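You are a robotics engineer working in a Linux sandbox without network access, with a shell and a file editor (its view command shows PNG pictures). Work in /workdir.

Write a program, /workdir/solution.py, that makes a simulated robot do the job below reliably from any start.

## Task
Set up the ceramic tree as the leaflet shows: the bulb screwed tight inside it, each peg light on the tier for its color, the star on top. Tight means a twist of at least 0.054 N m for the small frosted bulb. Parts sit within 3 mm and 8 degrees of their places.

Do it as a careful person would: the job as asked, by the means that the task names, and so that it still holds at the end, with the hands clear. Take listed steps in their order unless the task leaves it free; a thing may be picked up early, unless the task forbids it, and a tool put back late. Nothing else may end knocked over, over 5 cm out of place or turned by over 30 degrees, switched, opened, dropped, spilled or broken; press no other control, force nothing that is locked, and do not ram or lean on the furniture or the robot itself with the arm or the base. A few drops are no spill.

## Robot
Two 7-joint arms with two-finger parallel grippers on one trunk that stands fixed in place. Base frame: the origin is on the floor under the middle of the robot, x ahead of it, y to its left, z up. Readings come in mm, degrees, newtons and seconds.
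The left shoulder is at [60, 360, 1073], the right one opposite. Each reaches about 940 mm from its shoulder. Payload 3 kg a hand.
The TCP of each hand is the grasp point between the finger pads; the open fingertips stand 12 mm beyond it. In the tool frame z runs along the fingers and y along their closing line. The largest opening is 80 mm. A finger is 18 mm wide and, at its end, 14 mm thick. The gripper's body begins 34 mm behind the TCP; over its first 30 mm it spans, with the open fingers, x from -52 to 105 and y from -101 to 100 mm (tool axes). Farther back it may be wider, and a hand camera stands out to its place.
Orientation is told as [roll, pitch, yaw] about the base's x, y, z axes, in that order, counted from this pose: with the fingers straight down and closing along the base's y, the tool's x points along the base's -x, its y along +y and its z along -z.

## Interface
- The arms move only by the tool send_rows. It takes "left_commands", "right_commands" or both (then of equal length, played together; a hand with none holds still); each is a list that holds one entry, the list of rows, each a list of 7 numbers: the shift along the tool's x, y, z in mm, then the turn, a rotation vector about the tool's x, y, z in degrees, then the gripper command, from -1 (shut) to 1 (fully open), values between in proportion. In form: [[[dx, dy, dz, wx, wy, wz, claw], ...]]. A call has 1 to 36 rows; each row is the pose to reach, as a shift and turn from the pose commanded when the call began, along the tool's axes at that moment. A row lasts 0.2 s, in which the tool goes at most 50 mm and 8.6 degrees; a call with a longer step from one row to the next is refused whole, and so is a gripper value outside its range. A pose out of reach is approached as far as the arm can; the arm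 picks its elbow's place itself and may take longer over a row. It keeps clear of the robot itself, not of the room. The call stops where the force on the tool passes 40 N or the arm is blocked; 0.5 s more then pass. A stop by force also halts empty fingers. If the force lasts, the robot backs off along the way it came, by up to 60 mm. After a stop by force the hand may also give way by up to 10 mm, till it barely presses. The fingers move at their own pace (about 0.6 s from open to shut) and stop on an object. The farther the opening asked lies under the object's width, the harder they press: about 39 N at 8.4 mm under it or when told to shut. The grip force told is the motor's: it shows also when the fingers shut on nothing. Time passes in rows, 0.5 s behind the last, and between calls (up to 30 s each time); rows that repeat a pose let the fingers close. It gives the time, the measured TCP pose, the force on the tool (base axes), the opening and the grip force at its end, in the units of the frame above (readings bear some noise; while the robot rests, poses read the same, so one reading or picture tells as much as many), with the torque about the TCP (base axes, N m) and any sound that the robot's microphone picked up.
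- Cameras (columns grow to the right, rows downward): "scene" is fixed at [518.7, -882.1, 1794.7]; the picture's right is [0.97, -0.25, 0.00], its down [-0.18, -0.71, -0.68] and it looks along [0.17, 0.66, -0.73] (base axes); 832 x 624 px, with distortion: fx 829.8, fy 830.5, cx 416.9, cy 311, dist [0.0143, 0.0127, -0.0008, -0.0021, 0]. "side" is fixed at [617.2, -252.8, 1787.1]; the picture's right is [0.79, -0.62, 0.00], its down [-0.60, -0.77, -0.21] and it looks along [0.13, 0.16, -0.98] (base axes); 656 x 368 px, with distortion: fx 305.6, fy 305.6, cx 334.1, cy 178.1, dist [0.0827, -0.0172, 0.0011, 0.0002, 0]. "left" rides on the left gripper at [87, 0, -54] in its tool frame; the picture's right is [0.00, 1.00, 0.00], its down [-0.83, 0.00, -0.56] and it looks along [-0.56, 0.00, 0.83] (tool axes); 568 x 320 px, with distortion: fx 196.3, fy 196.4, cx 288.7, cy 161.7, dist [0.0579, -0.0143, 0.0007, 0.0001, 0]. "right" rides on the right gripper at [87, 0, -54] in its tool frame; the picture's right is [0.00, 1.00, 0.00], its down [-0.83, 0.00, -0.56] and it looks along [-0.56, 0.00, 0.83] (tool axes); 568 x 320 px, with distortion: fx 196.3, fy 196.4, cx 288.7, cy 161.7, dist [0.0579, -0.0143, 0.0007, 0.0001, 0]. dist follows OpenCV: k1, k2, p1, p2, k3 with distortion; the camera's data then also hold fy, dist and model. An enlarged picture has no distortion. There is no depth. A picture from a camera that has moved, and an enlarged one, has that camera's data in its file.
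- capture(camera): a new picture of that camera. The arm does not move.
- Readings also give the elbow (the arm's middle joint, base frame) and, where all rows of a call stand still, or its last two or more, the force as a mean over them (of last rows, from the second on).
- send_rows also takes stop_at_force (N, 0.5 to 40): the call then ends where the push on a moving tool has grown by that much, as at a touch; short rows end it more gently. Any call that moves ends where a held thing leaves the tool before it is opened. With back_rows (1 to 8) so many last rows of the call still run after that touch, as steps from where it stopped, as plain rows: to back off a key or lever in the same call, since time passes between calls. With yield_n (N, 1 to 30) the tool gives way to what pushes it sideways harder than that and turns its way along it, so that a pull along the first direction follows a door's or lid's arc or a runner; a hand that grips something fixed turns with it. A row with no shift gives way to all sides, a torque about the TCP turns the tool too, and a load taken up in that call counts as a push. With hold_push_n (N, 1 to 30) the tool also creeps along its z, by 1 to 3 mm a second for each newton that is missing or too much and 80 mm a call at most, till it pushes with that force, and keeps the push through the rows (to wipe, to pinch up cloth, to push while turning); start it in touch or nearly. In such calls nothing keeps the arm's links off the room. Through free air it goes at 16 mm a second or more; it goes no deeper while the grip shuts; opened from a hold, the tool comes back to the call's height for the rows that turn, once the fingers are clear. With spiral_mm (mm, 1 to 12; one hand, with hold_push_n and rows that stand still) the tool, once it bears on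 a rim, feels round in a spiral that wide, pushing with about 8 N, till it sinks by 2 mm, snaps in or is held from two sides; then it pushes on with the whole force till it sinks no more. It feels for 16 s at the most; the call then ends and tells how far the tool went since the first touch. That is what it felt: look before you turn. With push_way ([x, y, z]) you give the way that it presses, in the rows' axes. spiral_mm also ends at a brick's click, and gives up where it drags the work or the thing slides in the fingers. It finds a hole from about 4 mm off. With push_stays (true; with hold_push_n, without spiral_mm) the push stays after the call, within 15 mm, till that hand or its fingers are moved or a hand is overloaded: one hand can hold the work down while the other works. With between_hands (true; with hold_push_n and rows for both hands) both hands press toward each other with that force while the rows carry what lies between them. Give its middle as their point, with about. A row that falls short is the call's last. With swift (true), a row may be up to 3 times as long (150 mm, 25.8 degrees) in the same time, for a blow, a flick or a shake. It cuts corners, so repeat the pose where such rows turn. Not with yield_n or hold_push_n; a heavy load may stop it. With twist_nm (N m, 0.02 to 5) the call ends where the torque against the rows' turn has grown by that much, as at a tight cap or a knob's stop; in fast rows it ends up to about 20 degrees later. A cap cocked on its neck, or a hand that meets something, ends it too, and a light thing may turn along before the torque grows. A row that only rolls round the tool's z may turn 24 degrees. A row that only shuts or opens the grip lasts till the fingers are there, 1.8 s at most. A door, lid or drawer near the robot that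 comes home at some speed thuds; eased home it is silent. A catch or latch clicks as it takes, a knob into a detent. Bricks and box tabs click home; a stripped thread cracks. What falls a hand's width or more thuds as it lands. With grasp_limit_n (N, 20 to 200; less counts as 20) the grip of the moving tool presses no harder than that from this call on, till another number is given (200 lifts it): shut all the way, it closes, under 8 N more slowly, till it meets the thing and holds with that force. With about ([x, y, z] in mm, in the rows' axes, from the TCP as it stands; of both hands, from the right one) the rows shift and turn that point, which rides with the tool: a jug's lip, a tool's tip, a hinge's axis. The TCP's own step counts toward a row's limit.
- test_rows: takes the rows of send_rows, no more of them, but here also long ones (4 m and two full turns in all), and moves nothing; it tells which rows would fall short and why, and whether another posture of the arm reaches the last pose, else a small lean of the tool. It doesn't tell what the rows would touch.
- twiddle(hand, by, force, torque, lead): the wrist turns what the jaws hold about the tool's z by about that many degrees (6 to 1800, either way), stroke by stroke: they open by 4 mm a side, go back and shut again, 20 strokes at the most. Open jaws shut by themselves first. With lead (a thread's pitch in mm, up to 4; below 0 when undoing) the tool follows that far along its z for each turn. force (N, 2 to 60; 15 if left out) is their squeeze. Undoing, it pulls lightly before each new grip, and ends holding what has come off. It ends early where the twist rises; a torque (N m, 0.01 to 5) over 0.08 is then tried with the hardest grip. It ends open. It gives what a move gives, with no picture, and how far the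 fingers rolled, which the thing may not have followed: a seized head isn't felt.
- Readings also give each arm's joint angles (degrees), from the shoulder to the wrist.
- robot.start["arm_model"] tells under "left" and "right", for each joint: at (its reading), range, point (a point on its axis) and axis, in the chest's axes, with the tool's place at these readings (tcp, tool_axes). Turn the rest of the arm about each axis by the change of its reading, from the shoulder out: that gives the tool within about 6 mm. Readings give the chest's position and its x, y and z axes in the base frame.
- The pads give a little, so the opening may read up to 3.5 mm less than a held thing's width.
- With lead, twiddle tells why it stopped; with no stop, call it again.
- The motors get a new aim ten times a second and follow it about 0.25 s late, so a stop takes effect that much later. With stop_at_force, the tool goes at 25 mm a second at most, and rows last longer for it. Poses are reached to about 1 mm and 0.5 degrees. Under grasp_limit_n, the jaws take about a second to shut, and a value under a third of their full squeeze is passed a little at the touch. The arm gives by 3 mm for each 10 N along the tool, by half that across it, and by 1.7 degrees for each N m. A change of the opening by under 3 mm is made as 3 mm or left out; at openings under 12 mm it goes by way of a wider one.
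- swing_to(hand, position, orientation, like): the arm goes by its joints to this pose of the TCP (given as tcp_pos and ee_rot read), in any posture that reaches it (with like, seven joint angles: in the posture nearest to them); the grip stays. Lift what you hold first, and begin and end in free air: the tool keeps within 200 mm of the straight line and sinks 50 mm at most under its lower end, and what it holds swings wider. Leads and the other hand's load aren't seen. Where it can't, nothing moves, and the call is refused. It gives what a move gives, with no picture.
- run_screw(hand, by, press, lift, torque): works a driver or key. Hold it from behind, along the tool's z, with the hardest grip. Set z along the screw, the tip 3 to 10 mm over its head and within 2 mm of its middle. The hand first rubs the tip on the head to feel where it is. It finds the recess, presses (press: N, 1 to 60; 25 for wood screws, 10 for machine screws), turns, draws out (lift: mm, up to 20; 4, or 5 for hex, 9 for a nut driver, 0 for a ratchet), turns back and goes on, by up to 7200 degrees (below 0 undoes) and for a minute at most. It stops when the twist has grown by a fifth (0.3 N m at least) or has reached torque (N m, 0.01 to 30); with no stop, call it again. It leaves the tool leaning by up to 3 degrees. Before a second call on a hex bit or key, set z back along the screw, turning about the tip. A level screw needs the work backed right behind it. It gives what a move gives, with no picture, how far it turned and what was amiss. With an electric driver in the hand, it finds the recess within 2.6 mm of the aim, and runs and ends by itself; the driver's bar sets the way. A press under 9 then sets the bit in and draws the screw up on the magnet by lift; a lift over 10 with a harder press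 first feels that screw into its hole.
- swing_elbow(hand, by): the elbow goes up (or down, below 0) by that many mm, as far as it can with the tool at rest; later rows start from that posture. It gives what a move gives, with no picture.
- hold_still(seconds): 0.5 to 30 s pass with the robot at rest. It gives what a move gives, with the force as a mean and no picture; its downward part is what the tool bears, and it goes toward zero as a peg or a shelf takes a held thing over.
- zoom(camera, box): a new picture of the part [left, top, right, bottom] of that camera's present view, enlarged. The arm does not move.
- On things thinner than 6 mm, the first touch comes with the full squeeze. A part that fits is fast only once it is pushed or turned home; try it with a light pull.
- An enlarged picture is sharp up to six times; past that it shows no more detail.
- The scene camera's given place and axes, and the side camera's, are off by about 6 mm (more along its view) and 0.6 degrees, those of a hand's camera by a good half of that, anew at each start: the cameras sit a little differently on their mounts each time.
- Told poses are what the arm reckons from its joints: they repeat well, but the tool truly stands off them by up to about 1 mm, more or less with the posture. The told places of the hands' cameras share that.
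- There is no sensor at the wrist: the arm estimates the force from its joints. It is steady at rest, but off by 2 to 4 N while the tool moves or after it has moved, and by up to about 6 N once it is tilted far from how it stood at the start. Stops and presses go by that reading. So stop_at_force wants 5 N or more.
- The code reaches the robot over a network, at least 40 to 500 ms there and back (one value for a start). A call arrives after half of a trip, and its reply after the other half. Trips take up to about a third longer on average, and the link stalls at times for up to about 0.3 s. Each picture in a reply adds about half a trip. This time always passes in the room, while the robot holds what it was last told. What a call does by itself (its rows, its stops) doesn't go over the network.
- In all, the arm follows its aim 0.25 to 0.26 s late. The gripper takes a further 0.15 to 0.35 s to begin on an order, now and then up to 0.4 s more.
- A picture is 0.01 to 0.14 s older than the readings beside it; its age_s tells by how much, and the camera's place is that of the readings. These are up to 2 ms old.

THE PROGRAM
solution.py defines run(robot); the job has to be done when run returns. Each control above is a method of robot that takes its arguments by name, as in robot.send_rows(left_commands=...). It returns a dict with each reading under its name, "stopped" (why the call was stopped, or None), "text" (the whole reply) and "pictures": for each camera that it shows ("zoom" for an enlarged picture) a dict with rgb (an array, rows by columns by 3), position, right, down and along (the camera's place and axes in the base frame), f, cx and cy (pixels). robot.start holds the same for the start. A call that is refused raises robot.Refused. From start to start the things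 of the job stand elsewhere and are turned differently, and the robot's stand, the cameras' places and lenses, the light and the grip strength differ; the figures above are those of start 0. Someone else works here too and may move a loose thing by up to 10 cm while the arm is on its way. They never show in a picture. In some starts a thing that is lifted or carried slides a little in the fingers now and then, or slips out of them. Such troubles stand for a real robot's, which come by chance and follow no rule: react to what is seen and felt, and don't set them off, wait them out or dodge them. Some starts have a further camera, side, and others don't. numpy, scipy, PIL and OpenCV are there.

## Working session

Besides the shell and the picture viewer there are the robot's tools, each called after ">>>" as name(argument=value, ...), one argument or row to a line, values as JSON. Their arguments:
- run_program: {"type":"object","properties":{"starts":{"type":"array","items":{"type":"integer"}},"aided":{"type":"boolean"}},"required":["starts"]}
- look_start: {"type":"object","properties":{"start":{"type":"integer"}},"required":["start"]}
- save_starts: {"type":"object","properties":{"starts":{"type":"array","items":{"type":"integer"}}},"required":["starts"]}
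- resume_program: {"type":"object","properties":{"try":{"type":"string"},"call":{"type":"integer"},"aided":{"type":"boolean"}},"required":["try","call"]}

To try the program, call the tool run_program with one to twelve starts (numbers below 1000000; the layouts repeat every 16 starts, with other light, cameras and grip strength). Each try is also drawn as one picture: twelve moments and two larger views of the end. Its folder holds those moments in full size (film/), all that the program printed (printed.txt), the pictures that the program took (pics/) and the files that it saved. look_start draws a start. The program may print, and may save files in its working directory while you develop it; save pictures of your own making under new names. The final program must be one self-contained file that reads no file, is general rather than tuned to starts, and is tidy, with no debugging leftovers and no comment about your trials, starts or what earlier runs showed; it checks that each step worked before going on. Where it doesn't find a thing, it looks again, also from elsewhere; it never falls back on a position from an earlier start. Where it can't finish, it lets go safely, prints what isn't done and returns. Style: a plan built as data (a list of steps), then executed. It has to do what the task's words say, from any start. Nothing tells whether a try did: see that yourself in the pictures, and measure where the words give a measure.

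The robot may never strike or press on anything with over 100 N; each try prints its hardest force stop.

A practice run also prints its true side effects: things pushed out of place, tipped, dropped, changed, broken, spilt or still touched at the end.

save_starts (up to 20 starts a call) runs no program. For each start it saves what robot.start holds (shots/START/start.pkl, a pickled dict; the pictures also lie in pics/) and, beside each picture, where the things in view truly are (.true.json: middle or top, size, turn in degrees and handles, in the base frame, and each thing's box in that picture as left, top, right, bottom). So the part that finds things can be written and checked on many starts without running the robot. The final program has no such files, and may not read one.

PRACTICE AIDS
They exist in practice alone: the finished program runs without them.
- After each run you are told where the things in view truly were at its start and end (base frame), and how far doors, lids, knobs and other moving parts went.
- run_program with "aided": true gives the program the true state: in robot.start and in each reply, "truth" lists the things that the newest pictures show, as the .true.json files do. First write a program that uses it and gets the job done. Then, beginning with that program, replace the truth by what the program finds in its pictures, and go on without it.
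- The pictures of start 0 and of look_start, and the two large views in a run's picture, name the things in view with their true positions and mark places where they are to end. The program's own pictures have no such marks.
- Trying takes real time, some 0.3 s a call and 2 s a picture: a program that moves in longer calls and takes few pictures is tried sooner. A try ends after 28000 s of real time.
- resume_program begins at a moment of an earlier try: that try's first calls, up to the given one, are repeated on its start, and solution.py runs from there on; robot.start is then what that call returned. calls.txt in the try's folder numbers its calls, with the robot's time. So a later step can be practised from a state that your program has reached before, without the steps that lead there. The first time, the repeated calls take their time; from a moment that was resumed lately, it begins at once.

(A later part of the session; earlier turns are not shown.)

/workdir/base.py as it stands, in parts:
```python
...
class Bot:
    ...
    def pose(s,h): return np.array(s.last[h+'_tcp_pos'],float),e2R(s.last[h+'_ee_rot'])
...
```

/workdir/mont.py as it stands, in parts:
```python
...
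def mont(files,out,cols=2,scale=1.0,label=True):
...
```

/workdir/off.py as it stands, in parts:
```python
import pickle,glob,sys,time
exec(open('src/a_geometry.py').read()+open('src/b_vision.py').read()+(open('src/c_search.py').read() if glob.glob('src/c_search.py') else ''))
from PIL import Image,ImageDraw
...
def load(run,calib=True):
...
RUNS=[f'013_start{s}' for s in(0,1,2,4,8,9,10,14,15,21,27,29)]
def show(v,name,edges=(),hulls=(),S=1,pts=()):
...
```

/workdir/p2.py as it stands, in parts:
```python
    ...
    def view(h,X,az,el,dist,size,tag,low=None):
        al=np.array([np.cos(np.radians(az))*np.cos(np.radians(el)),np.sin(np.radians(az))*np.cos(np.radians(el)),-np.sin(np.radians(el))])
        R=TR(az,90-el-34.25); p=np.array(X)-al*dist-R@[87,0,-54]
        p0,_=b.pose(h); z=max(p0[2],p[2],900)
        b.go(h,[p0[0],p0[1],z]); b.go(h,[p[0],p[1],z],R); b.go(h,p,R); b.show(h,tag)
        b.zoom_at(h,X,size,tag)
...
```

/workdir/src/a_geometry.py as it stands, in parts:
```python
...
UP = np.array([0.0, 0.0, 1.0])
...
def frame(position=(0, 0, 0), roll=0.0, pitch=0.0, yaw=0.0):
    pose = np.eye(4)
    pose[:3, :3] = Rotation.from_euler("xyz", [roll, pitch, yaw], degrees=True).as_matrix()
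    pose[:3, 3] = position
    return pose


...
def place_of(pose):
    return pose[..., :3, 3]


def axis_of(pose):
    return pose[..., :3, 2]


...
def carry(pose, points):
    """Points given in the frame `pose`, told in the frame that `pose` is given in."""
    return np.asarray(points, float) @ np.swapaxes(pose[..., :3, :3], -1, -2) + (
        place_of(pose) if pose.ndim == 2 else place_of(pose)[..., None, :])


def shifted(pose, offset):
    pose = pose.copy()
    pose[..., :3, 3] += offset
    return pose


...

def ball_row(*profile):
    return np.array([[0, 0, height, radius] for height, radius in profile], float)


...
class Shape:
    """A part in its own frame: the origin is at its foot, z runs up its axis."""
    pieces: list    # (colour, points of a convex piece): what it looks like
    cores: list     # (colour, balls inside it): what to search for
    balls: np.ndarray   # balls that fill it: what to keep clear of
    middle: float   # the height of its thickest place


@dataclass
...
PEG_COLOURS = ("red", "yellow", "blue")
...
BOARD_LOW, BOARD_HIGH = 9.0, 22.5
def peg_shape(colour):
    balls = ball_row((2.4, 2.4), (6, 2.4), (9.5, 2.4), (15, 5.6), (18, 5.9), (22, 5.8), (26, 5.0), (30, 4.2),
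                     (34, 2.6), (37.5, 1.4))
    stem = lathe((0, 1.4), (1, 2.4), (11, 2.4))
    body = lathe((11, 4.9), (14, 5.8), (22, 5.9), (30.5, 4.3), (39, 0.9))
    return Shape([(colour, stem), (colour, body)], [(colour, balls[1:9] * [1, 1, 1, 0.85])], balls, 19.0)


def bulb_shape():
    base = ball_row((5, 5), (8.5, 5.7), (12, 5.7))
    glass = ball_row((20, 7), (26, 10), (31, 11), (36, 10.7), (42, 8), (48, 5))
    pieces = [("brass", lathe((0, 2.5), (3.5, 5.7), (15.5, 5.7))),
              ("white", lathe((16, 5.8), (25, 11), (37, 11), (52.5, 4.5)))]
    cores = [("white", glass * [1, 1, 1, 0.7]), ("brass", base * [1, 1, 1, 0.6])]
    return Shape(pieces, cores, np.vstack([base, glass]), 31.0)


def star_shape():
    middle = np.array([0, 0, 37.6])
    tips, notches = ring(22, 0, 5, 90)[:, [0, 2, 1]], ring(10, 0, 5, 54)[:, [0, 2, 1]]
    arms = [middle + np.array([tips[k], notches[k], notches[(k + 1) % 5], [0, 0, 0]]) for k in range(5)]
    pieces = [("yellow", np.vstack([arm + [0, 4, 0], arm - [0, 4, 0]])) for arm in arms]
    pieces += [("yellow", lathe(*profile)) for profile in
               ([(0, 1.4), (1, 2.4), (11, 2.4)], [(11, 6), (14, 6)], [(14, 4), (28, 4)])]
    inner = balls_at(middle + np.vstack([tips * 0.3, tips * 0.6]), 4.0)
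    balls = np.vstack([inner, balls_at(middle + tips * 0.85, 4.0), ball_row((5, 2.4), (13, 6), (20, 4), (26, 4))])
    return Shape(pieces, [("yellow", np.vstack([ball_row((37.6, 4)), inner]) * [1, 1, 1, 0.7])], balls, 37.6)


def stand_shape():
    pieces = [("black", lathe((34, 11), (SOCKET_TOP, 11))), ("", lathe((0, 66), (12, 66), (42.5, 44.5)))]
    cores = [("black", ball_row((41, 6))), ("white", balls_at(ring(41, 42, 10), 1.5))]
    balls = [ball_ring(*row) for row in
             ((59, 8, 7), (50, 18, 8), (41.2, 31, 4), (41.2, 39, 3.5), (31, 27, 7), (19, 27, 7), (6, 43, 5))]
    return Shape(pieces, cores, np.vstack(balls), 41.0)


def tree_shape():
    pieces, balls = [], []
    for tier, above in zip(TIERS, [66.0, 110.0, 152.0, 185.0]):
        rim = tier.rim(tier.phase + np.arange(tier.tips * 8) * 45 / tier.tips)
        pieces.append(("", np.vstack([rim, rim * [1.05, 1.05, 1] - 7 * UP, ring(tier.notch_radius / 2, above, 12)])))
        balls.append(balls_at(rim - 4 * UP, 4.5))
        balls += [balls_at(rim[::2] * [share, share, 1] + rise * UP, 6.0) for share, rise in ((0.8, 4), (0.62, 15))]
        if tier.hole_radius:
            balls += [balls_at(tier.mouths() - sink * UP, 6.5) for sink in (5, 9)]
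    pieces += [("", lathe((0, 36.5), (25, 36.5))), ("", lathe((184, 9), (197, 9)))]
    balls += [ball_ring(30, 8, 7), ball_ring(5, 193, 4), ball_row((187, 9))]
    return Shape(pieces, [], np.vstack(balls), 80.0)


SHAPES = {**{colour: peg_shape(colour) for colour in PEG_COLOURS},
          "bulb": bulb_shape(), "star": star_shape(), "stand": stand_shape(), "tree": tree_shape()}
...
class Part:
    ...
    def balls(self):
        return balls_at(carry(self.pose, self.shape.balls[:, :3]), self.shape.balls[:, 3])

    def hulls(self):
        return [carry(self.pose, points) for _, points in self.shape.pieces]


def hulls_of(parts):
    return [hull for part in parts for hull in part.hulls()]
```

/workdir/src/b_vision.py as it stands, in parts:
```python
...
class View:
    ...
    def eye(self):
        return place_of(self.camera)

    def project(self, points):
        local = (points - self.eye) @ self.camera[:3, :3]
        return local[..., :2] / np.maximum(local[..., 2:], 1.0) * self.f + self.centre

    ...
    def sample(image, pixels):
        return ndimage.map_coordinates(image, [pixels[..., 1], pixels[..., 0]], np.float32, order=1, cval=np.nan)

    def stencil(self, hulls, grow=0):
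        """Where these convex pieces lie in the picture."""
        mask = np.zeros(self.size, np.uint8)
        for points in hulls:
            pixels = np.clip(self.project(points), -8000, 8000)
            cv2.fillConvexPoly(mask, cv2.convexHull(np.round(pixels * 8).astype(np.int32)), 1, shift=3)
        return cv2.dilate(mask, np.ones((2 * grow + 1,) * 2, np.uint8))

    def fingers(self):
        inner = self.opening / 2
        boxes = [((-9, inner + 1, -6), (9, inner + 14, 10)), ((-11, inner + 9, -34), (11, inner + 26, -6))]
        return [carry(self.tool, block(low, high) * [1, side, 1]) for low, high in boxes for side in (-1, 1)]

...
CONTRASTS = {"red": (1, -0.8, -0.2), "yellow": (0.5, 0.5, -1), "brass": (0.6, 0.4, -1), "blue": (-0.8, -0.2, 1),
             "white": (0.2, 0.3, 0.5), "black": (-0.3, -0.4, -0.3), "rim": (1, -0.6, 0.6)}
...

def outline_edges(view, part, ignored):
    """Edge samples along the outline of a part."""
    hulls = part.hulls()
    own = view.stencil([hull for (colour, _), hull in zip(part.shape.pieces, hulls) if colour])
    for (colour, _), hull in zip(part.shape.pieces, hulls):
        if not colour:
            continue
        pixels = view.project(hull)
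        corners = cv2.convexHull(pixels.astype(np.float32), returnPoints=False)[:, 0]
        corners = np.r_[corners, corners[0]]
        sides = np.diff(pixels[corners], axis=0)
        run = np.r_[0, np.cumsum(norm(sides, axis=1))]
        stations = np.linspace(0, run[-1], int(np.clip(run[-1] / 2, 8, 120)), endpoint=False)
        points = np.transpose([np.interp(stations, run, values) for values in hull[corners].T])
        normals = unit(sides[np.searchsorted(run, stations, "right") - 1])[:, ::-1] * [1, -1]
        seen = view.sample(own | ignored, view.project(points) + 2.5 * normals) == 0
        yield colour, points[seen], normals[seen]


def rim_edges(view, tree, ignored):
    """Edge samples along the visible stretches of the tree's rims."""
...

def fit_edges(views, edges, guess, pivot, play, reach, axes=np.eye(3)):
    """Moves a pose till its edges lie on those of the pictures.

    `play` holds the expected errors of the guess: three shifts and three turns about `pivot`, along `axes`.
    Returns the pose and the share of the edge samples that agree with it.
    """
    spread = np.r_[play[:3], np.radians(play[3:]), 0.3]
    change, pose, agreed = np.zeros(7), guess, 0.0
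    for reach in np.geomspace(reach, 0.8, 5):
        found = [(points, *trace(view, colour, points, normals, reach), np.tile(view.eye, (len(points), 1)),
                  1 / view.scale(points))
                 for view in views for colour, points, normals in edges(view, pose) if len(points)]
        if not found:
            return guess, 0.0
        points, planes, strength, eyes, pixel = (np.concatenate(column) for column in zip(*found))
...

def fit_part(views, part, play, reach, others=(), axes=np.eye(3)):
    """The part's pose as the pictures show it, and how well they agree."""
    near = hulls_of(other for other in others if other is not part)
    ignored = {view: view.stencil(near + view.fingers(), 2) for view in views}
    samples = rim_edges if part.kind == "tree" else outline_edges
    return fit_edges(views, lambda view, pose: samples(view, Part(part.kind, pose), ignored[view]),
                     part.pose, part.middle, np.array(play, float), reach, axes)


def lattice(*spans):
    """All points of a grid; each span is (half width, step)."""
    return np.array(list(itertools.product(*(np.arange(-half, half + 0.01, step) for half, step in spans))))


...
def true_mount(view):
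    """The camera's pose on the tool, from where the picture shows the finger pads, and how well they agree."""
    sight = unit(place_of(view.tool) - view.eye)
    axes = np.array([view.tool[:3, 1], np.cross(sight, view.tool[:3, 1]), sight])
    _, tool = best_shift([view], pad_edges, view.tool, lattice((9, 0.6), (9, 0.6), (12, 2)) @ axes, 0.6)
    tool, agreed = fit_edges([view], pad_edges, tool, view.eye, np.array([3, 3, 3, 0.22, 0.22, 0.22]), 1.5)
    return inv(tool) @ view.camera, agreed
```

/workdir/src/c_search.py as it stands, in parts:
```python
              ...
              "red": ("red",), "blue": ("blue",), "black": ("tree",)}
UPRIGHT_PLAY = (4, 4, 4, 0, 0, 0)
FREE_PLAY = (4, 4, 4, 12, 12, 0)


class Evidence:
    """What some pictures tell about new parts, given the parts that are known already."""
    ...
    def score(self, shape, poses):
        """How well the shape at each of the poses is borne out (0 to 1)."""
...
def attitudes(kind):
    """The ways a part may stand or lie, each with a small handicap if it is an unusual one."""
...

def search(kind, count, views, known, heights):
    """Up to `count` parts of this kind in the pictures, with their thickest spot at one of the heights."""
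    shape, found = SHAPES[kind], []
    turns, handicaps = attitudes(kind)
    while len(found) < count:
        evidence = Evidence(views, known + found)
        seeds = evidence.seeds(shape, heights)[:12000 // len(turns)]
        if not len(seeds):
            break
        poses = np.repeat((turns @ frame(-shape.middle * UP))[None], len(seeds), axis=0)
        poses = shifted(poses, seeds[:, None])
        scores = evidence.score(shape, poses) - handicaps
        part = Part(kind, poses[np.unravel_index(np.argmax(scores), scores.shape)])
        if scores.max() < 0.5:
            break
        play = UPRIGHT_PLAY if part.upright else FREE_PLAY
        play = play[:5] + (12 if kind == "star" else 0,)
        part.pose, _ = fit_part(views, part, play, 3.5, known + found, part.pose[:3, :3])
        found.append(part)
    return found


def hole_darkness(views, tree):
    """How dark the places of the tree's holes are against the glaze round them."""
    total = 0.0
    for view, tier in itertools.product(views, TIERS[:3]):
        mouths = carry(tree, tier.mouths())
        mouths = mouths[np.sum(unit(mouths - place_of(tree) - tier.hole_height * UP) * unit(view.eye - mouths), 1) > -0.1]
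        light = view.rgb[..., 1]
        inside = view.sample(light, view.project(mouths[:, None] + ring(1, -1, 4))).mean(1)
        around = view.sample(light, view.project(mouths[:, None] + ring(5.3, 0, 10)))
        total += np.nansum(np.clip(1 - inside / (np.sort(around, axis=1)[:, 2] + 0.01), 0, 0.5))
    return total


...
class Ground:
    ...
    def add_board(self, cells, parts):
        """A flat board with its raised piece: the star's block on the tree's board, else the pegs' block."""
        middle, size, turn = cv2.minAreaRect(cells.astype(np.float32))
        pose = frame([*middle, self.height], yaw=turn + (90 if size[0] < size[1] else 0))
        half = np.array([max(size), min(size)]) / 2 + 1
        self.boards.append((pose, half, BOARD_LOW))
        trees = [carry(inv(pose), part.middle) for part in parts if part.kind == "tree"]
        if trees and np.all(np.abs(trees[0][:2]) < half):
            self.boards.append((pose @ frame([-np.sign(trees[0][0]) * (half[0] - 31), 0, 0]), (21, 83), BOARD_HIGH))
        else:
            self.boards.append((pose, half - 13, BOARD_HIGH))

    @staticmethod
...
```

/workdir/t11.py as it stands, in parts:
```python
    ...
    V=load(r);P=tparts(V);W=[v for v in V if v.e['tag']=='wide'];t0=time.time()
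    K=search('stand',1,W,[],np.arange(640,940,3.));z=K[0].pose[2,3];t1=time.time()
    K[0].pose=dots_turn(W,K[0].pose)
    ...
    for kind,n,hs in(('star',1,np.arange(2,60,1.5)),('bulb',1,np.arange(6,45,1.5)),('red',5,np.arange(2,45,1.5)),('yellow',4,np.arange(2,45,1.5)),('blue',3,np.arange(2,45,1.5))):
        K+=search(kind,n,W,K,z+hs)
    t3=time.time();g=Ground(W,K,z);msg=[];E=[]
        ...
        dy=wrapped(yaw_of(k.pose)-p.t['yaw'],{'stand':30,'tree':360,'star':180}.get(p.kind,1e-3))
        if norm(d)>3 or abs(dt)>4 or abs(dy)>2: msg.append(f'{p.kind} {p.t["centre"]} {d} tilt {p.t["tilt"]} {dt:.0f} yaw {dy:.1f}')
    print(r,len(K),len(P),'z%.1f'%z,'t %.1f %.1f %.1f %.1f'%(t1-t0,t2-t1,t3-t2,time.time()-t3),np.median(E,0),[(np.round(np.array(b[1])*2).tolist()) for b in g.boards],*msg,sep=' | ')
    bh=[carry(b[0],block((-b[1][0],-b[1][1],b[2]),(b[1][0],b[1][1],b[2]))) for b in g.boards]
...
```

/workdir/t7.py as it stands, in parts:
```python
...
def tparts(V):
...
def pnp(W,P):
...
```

View /workdir/tmp/m.png

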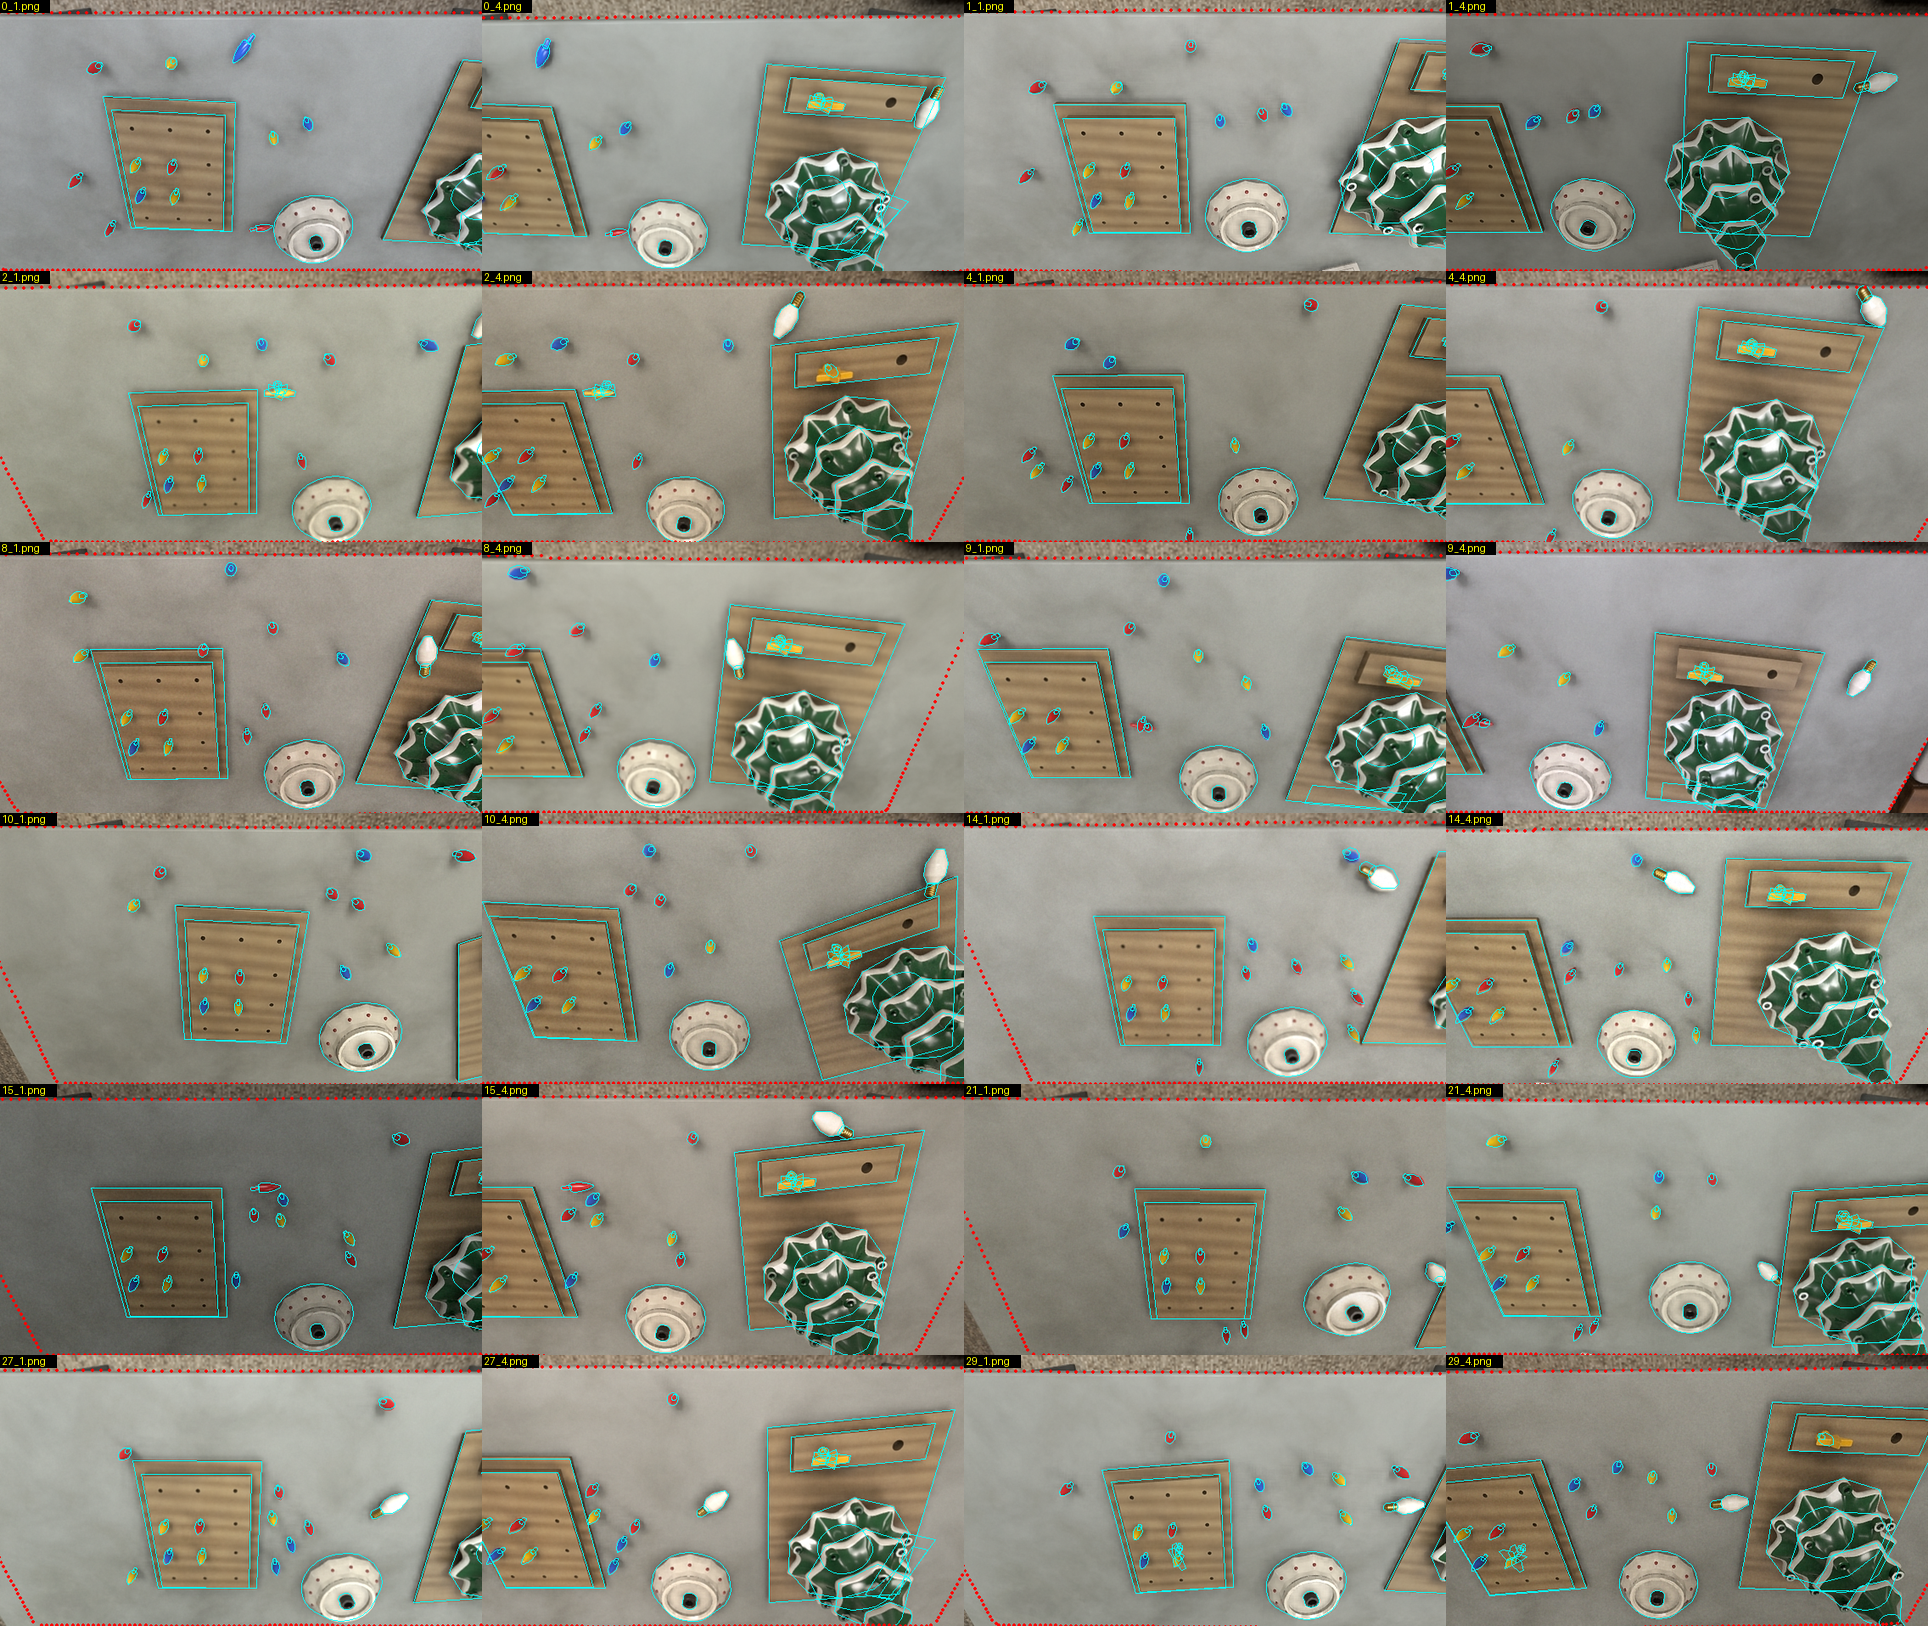

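```bash
cd /workdir && cat > t12.py <<'E'
from t7 import *
V=load('006_start7',False);P=tparts([v for v in V if v and v.e['truth']]);outs=[]
def near(kind,xy): return min((p for p in P if p.kind==kind or kind=='peg' and p.kind in PEG_COLOURS),key=lambda p:norm(p.pose[:2,3]-xy))
jobs=[([7,8],near('peg',[679,-16])),([2,3,4],near('stand',[0,0])),([5,6],near('star',[0,0])),([0,1],near('bulb',[0,0]))]
for ids,p in jobs:
    W=[V[i] for i in ids];print(p.t)
    if p.kind=='bulb':
        p=search('bulb',1,W,[],np.arange(755,770,1.5))[0]
    for v in W:
        q=Part(p.kind,p.pose)
        for k in range(2): q.pose,a=fit_part([v],q,(4,4,4,0,0,3) if p.kind!='bulb' else (4,4,4,3,3,0),5,[],q.pose[:3,:3])
        print(p.kind,a,place_of(q.pose)-place_of(p.pose))
        outs.append(show(v,f'k{len(outs)}',outline_edges(v,q,np.zeros(v.size,np.uint8)),S=1.1))
mont(outs,'tmp/m2.png',3,1)
E
python3 t12.py
```

```text
{'name': 'red peg light', 'centre': [679.0, -16.0, 769.0], 'size': [12.0, 12.0, 39.0], 'yaw': 18.0, 'tilt': 0, 'foot_top_z': [750.0, 789.0]}
red 0.88662285 [-3.17 -3.81  1.65]
red 0.71858114 [-2.5  -3.59  3.49]
{'name': 'white tree stand', 'centre': [862.0, 97.0, 774.0], 'size': [132.0, 132.0, 48.0], 'yaw': -39.0, 'tilt': 0, 'foot_top_z': [750.0, 798.0]}
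stand 0.99115044 [ 2.1  -1.51 -1.53]
stand 0.58035713 [18.31 -8.4  -2.24]
stand 0.51666665 [21.91 -9.56 -2.84]
{'name': 'gold tree star', 'centre': [627.0, 320.0, 791.0], 'size': [42.0, 12.0, 59.0], 'yaw': -99.0, 'tilt': 0, 'foot_top_z': [762.0, 821.0]}
star 0.7703828 [ 3.62 -0.53 -0.68]
star 0.67021924 [ 3.66 -2.25 -4.45]
{'name': 'small frosted bulb', 'centre': [707.0, 73.0, 761.0], 'size': [22.0, 22.0, 53.0], 'yaw': 98.0, 'tilt': 90, 'foot_top_z': [750.0, 772.0]}
bulb 0.9798995 [ 0.63  0.32 -4.06]
bulb 0.95477384 [ 1.22 -0.53 -1.84]
```

View /workdir/tmp/m2.png

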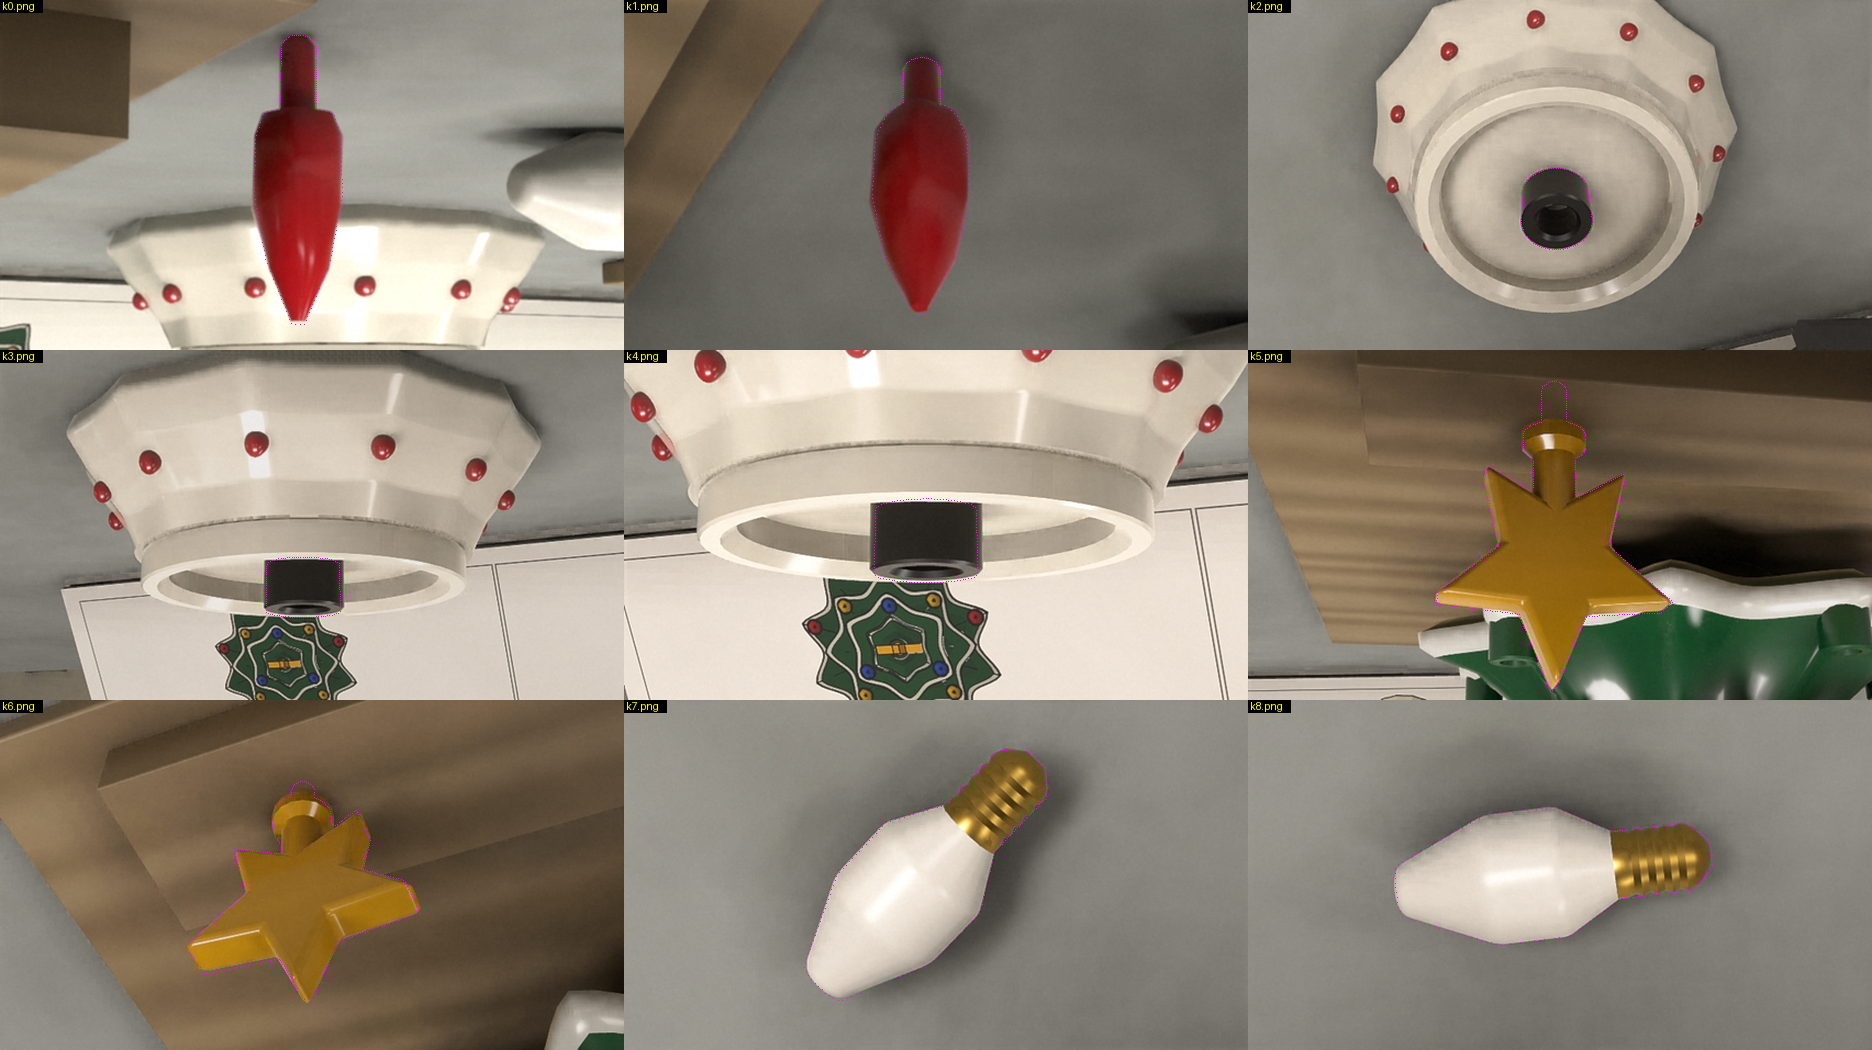

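```bash
cd /workdir && python3 - <<'E'
s=open('src/b_vision.py').read()
s=s.replace('''def outline_edges(view, part, ignored):
    """Edge samples along the outline of a part."""''','''def outline_edges(view, part, ignored, above=-1.0):
    """Edge samples along the outline of a part, from a height above its foot on."""''')
s=s.replace('''        seen = view.sample(own | ignored, view.project(points) + 2.5 * normals) == 0
''','''        seen = view.sample(own | ignored, view.project(points) + 2.5 * normals) == 0
        seen &= (points - place_of(part.pose)) @ axis_of(part.pose) > above
''')
a=s.index('def fit_part');b=s.index('def lattice')
s=s[:a]+'''def edges_of(part, views, others=(), held=False):
    """The function that gives the part's edges in a view at a pose; a stem that may be sunk in a hole is left out."""
    near = hulls_of(other for other in others if other is not part)
    ignored = {view: view.stencil(near + view.fingers(), 2) for view in views}
    if part.kind == "tree":
        return lambda view, pose: rim_edges(view, Part("tree", pose), ignored[view])
    above = part.shape.sunk if part.upright and not held else -1.0
    return lambda view, pose: outline_edges(view, Part(part.kind, pose), ignored[view], above)


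def fit_part(views, part, play, reach, others=(), held=False, axes=None):
    """The part's pose as the pictures show it, and how well they agree; `play` is along the part's own axes."""
    return fit_edges(views, edges_of(part, views, others, held), part.pose, part.middle, np.array(play, float),
                     reach, part.pose[:3, :3] if axes is None else axes)


'''+s[b:]
s=s.replace("def fit_edges(views, edges, guess, pivot, play, reach, axes=np.eye(3)):","def fit_edges(views, edges, guess, pivot, play, reach, axes):").replace("0.22, 0.22, 0.22]), 1.5)","0.22, 0.22, 0.22]), 1.5, axes.T)")
s=s.replace("spread = np.r_[play[:3], np.radians(play[3:]), 0.3]","spread = np.r_[play[:3], np.radians(play[3:]), 0.5]")
open('src/b_vision.py','w').write(s)

s=open('src/a_geometry.py').read()
s=s.replace("    middle: float   # the height of its thickest place\n","    middle: float   # the height of its thickest place\n    sunk: float     # up to this height it may be hidden when it stands\n")
s=s.replace("balls, 19.0)","balls, 19.0, 11.5)").replace("np.vstack([base, glass]), 31.0)","np.vstack([base, glass]), 31.0, 16.5)").replace("balls, 37.6)","balls, 37.6, 14.5)").replace("np.vstack(balls), 41.0)","np.vstack(balls), 41.0, 0.0)").replace("np.vstack(balls), 80.0)","np.vstack(balls), 80.0, 0.0)")
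s=s.replace("((59, 8, 7), (50, 18, 8),","((59, 7, 7), (42, 9, 9), (24, 9, 9), (6, 9, 9), (50, 18, 8),\n            ")
s=s.replace('''    def hulls(self):
''','''    def lowest(self):
        return lowest_point(self.pose, self.shape.balls)

    def hulls(self):
''')
s=s.replace('''def ball_row(''','''def lowest_point(poses, balls):
    return np.min(carry(poses, balls[:, :3])[..., 2] - balls[:, 3], axis=-1)


def ball_row(''')
open('src/a_geometry.py','w').write(s)

s=open('src/c_search.py').read()
a=s.index('def search(');b=s.index('def hole_darkness')
s=s[:a]+'''def search(kind, count, views, known, floors):
    """Up to `count` parts of this kind in the pictures that rest between the two heights in `floors`."""
    shape, found = SHAPES[kind], []
    turns, handicaps = attitudes(kind)
    turns = turns @ frame(-shape.middle * UP)
    drops = lowest_point(turns, shape.balls)
    heights = np.arange(floors[0] - drops.max(), floors[1] - drops.min(), 1.5)
    while len(found) < count:
        evidence = Evidence(views, known + found)
        seeds = evidence.seeds(shape, heights)[:16000 // len(turns)]
        rests = seeds[:, 2:] + drops
        seed, turn = np.nonzero((rests > floors[0]) & (rests < floors[1]))
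        if not len(seed):
            break
        poses = shifted(turns[turn], seeds[seed])
        scores = evidence.score(shape, poses) - handicaps[turn]
        if scores.max() < 0.5:
            break
        part = Part(kind, poses[np.argmax(scores)])
        lean = 0 if part.upright else 12
        part.pose, _ = fit_part(views, part, (4, 4, 4, lean, lean, 12 * (kind == "star")), 3.5, known + found)
        found.append(part)
    return found


'''+s[b:]
s=s.replace('''UPRIGHT_PLAY = (4, 4, 4, 0, 0, 0)
FREE_PLAY = (4, 4, 4, 12, 12, 0)
''','')
s=s.replace("> 3000:","> 12000:")
a=s.index("        trees = [carry(inv(pose)");b=s.index("        else:\n            self.boards.append((pose, half - 13")
s=s[:a]+'''        stars = [carry(inv(pose), part.middle) for part in parts if part.kind == "star"]
        if stars and np.all(np.abs(stars[0][:2]) < half):
            self.boards.append((pose @ frame([np.sign(stars[0][0]) * (half[0] - 31), 0, 0]), (21, 83), BOARD_HIGH))
'''+s[b:]
open('src/c_search.py','w').write(s)
s=open('t11.py').read()
s=s.replace("np.arange(640,940,3.)","(600,900)").replace("K+=search(kind,n,W,K,z+hs)","K+=search(kind,n,W,K,(z-6,z+28))").replace("norm(d)>3 ","norm(d)>3.5 ").replace("[(np.round(np.array(b[1])*2).tolist()) for b in g.boards]","len(g.boards)")
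open('t11.py','w').write(s)
E
python3 t11.py; grep -n "twiddle\|hold_push" p3.py p4.py p5.py | cut -c1-260
python3 - <<'E'
import json,glob,numpy as np
for s in range(16):
    T={}
    for f in glob.glob(f'/workdir/shots/{s}/pics/*.true.json'):
        d=json.load(open(f));d=d if isinstance(d,list) else d.get('things',d)
        for t in d: T[t['name'],tuple(t['centre'])]=t
    o=[]
    for t in T.values():
        x,y,z=t['centre'];r=min(np.hypot(x-60,y-360),np.hypot(x-60,y+360))
        if 'light' in t['name'] and (r>830 or t['tilt']>5) or 'stand' in t['name']: o.append(f"{t['name'].split()[0]}({x:.0f},{y:.0f}) r{r:.0f} t{t['tilt']}")
    print(s,*o)
E
```

```text
013_start0 | 16 | 16 | z746.7 | t 0.3 0.6 1.4 0.1 | [0.11 0.7  0.84] | 4 | stand [854.0, 13.0, 774.0] [ 1.67  1.35 -3.26] tilt 0 0 yaw 0.0 | red [851.0, -75.0, 756.0] [ 1.68  2.06 -2.51] tilt 95 -4 yaw -0.0
013_start1 | 16 | 16 | z752.3 | t 0.2 0.6 1.3 0.1 | [1.05 0.44 2.22] | 4 | red [725.0, -220.0, 780.0] [0.87 0.39 4.08] tilt 0 0 yaw -0.0 | yellow [775.0, -220.0, 780.0] [0.31 0.38 5.  ] tilt 0 0 yaw -0.0 | blue [644.0, -8.0, 769.0] [ 0.82 -0.17  3.79] tilt 0 0 yaw -0.0 | blue [775.0, -270.0, 780.0] [0.98 0.63 3.3 ] tilt 0 4 yaw 0.0
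013_start2 | 16 | 16 | z749.9 | t 0.2 0.6 1.2 0.1 | [ 1.18 -0.76  1.4 ] | 4
013_start4 | 16 | 16 | z750.2 | t 0.2 0.6 1.2 0.1 | [-0.67 -0.18  1.26] | 4 | red [559.0, 12.0, 769.0] [-0.35 -0.98  3.73] tilt 0 0 yaw -0.0
013_start8 | 16 | 16 | z747.3 | t 0.2 0.5 1.3 0.1 | [-0.21 -0.07  0.55] | 4
013_start9 | 16 | 16 | z747.7 | t 0.3 0.6 1.3 0.1 | [ 0.96 -0.33  1.11] | 4 | stand [865.0, -87.0, 774.0] [ 2.64 -0.3  -2.3 ] tilt 0 0 yaw 0.5 | red [758.0, -204.0, 756.0] [ 1.71 -0.43 -0.41] tilt 87 4 yaw -0.0
013_start10 | 16 | 16 | z747.8 | t 0.3 0.6 1.2 0.1 | [ 0.52 -0.39  0.25] | 4
013_start14 | 16 | 16 | z749.9 | t 0.2 0.6 1.5 0.1 | [ 0.31 -0.69  0.34] | 4 | red [716.0, -53.0, 769.0] [ 0.94 -1.35  3.16] tilt 0 0 yaw 0.0 | red [725.0, -170.0, 780.0] [ 0.81 -0.68  3.55] tilt 0 0 yaw -0.0 | yellow [775.0, -170.0, 780.0] [ 0.62 -0.67  3.45] tilt 0 0 yaw -0.0 | yellow [725.0, -220.0, 780.0] [ 0.73 -0.46  3.53] tilt 0 0 yaw -0.0
013_start15 | 16 | 16 | z751.0 | t 0.2 0.6 1.4 0.1 | [-0.08 -0.18  2.01] | 4
013_start21 | 16 | 16 | z750.0 | t 0.3 0.6 1.4 0.1 | [-1.26  1.54  2.45] | 4 | red [872.0, -47.0, 769.0] [-1.9   1.83  2.41] tilt 0 0 yaw -0.0 | red [886.0, -77.0, 769.0] [-1.93  1.76  2.69] tilt 0 0 yaw -0.0 | yellow [580.0, -113.0, 769.0] [-0.82  1.46  3.1 ] tilt 0 0 yaw -0.0 | yellow [725.0, -170.0, 780.0] [-1.41  1.7   2.79] tilt 0 0 yaw -0.0 | blue [692.0, -223.0, 769.0] [-1.4   1.83  2.65] tilt 0 0 yaw -0.0
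013_start27 | 16 | 16 | z750.5 | t 0.3 0.6 1.3 0.1 | [ 0.1  -0.78  2.82] | 4 | red [725.0, -170.0, 780.0] [ 0.3  -0.01  4.46] tilt 0 0 yaw -0.0 | yellow [822.0, -287.0, 769.0] [0.85 0.79 3.7 ] tilt 0 0 yaw -0.0 | yellow [775.0, -170.0, 780.0] [-0.49 -0.02  5.58] tilt 0 0 yaw -0.0 | yellow [725.0, -220.0, 780.0] [0.92 0.55 3.47] tilt 0 0 yaw -0.0 | blue [804.0, -57.0, 769.0] [-0.67 -0.85  4.11] tilt 0 0 yaw -0.0 | blue [775.0, -220.0, 780.0] [-0.29  0.26  5.46] tilt 0 0 yaw -0.0
013_start29 | 16 | 16 | z750.0 | t 0.2 0.6 1.4 0.1 | [0.21 0.95 1.36] | 4
p3.py:32:            r=b.keep(robot.twiddle(hand=h,by=400,force=12,lead=2.5)); txt(r); b.show(h,'tw'); tell(b,'bulb','stand'); b.zoom_at(h,S+[0,0,10],80,'tw')
p4.py:20:    series('slip34 +',4,20); series('slip34 push5',4,20,hold_push_n=5)
0 white(854,13) r867 t0 red(851,-75) r841 t95 blue(573,-105) r573 t93
1 white(822,-43) r825 t0
2 white(873,47) r871 t0 yellow(663,-55) r676 t93
3 white(848,74) r838 t0
4 white(859,-18) r869 t0 red(927,-136) r895 t0
5 white(820,117) r798 t0 red(872,-47) r870 t0 red(886,-77) r873 t0
6 white(849,17) r860 t0
7 white(862,97) r844 t0
8 white(856,-1) r873 t0
9 white(865,-87) r850 t0 red(758,-204) r715 t87
10 white(842,88) r828 t0
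11 white(858,59) r853 t0
12 white(829,50) r829 t0
13 white(856,62) r850 t0
14 white(854,28) r861 t0 red(898,-121) r871 t0
15 white(863,14) r874 t0 red(640,-78) r645 t95
```

```bash
cd /workdir && cat > t13.py <<'E'
from t7 import *
import off
pn=pickle.load(open('tmp/pnp.pkl','rb'));D=[]
for r in RUNS:
    V=load(r);D.append(([v for v in V if v.e['tag']=='wide'],tparts(V)))
for name,fn in (('plain',lambda c,rgb:c),('max+.3',lambda c,rgb:c*1.3/(rgb.max(2)+.3)),('max+.05',lambda c,rgb:c/(rgb.max(2)+.05)),('mean+.2',lambda c,rgb:c/(rgb.mean(2)+.2))):
    E={c:[] for c in PEG_COLOURS}
    for W,P in D:
        for v in W:
            for c in PEG_COLOURS: v.cache[c]=fn(v.rgb@np.array(CONTRASTS[c],np.float32),v.rgb)
        for p in P:
            if p.kind in PEG_COLOURS and p.t['tilt']<2:
                q,a=fit_part(W,p,(4,4,4,0,0,0),3,[o for o in P if o.kind!='bulb']);E[p.kind].append(np.r_[place_of(q)-place_of(p.pose),a])
    print(name,*[f'{c} {np.mean(e,0)} {np.std(e,0)[:3]}' for c,e in E.items()],sep='\n   ')
E
python3 t13.py; sed -n 1,60p p4.py; sed -n 25,45p p3.py
```

```text
plain
   red [0.25 0.02 1.1  0.93] [0.9  0.74 1.15]
   yellow [0.06 0.08 1.25 0.97] [0.86 0.72 1.48]
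   blue [ 0.19 -0.05  1.12  0.94] [0.85 0.76 1.38]
max+.3
   red [ 0.35 -0.03  0.96  0.93] [0.89 0.75 1.06]
   yellow [0.24 0.04 1.29 0.95] [0.87 0.73 1.44]
   blue [ 0.27 -0.08  1.08  0.94] [0.85 0.76 1.37]
max+.05
   red [ 0.38 -0.04  0.96  0.93] [0.88 0.74 1.08]
   yellow [0.32 0.04 1.2  0.95] [0.91 0.73 1.65]
   blue [ 0.28 -0.09  1.05  0.94] [0.84 0.77 1.4 ]
mean+.2
   red [ 0.38 -0.03  0.99  0.93] [0.87 0.75 1.07]
   yellow [0.38 0.04 0.89 0.95] [0.9  0.71 1.58]
   blue [ 0.31 -0.1   1.1   0.94] [0.83 0.77 1.45]
def run(robot):
    b=Bot(robot); h='left'
    b.keep(robot.hold_still(seconds=.5))
    def rel(): 
        return int((b.truth('bulb')[0]['yaw']-b.truth('stand')[0]['yaw']+180)%360-180)
    def series(tag,by,n,**k):
        T=[];A=[]
        for i in range(n):
            r=robot.send_rows(left_commands=[[[0,0,0,0,0,by*j/2,b.claw[h]] for j in (1,2)]],**k); b.last=r
            T.append(r[h+'_ft_torque'][2]);A.append(rel())
        print(tag,'mean %.3f sd %.3f'%(np.mean(T),np.std(T)),'rel',A[0],A[-1],'stand',b.truth('stand')[0]['yaw'],'Fz',r[h+'_contact_force'][2], list(zip(A,T)) if 'ramp' in tag else '')
    b.claw[h]=-.15
    b.go(h,None,TR(-60,0),w=34);b.go(h,None,TR(20,0),w=34);b.go(h,None,TR(70,0),w=34); c=np.array(b.truth('bulb')[0]['centre']); b.go(h,c+[0,0,7],TR(70,0))
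    series('free +',4,20); series('free -',-4,20)
    b.go(h,w=0,hold=6,grasp_limit_n=20)
    series('thread +',10,20); b.go(h,w=34,hold=3);b.go(h,None,TR(-30,0));b.go(h,None,TR(70,0)); b.go(h,w=0,hold=6)
    series('ramp +',4,30); series('slip20 +',4,20)
    series('ramp -',-4,20); series('again +',4,24)
    b.go(h,w=34,hold=3);b.go(h,None,TR(-30,0));b.go(h,None,TR(70,0)); b.go(h,w=0,hold=6,grasp_limit_n=200)
    series('slip34 +',4,20); series('slip34 push5',4,20,hold_push_n=5)
        b.go(h,p+[0,0,15],R); b.go(h,p+[0,0,8],R); tell(b,'bulb','stand'); b.zoom_at(h,S+[0,0,20],80,'hover'); weigh(b,h,'hover')
        r=b.go(h,p-[0,0,14],R,step=2,stop_at_force=5); txt(r); weigh(b,h,'in'); tell(b,'bulb','stand'); b.zoom_at(h,S+[0,0,20],80,'in')
        b.go(h,w=40,hold=5); tell(b,'bulb'); t,R=b.pose(h); b.go(h,t-R[:,2]*60); tell(b,'bulb'); b.zoom_at(h,S+[0,0,20],80,'free')
        b.go(h,[600,-200,1000],TR(0,0))
        h='left';R=TR(-18,0);g=C('bulb')+[0,0,4.5+3]
        b.go(h,[700,200,1050],R,w=40);b.go(h,g+[0,0,50],R);b.go(h,g+[0,0,10],R);b.go(h,g,R,step=5);b.show(h,'ready')
        for k in range(4):
            r=b.keep(robot.twiddle(hand=h,by=400,force=12,lead=2.5)); txt(r); b.show(h,'tw'); tell(b,'bulb','stand'); b.zoom_at(h,S+[0,0,10],80,'tw')
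    finally: b.save()
```

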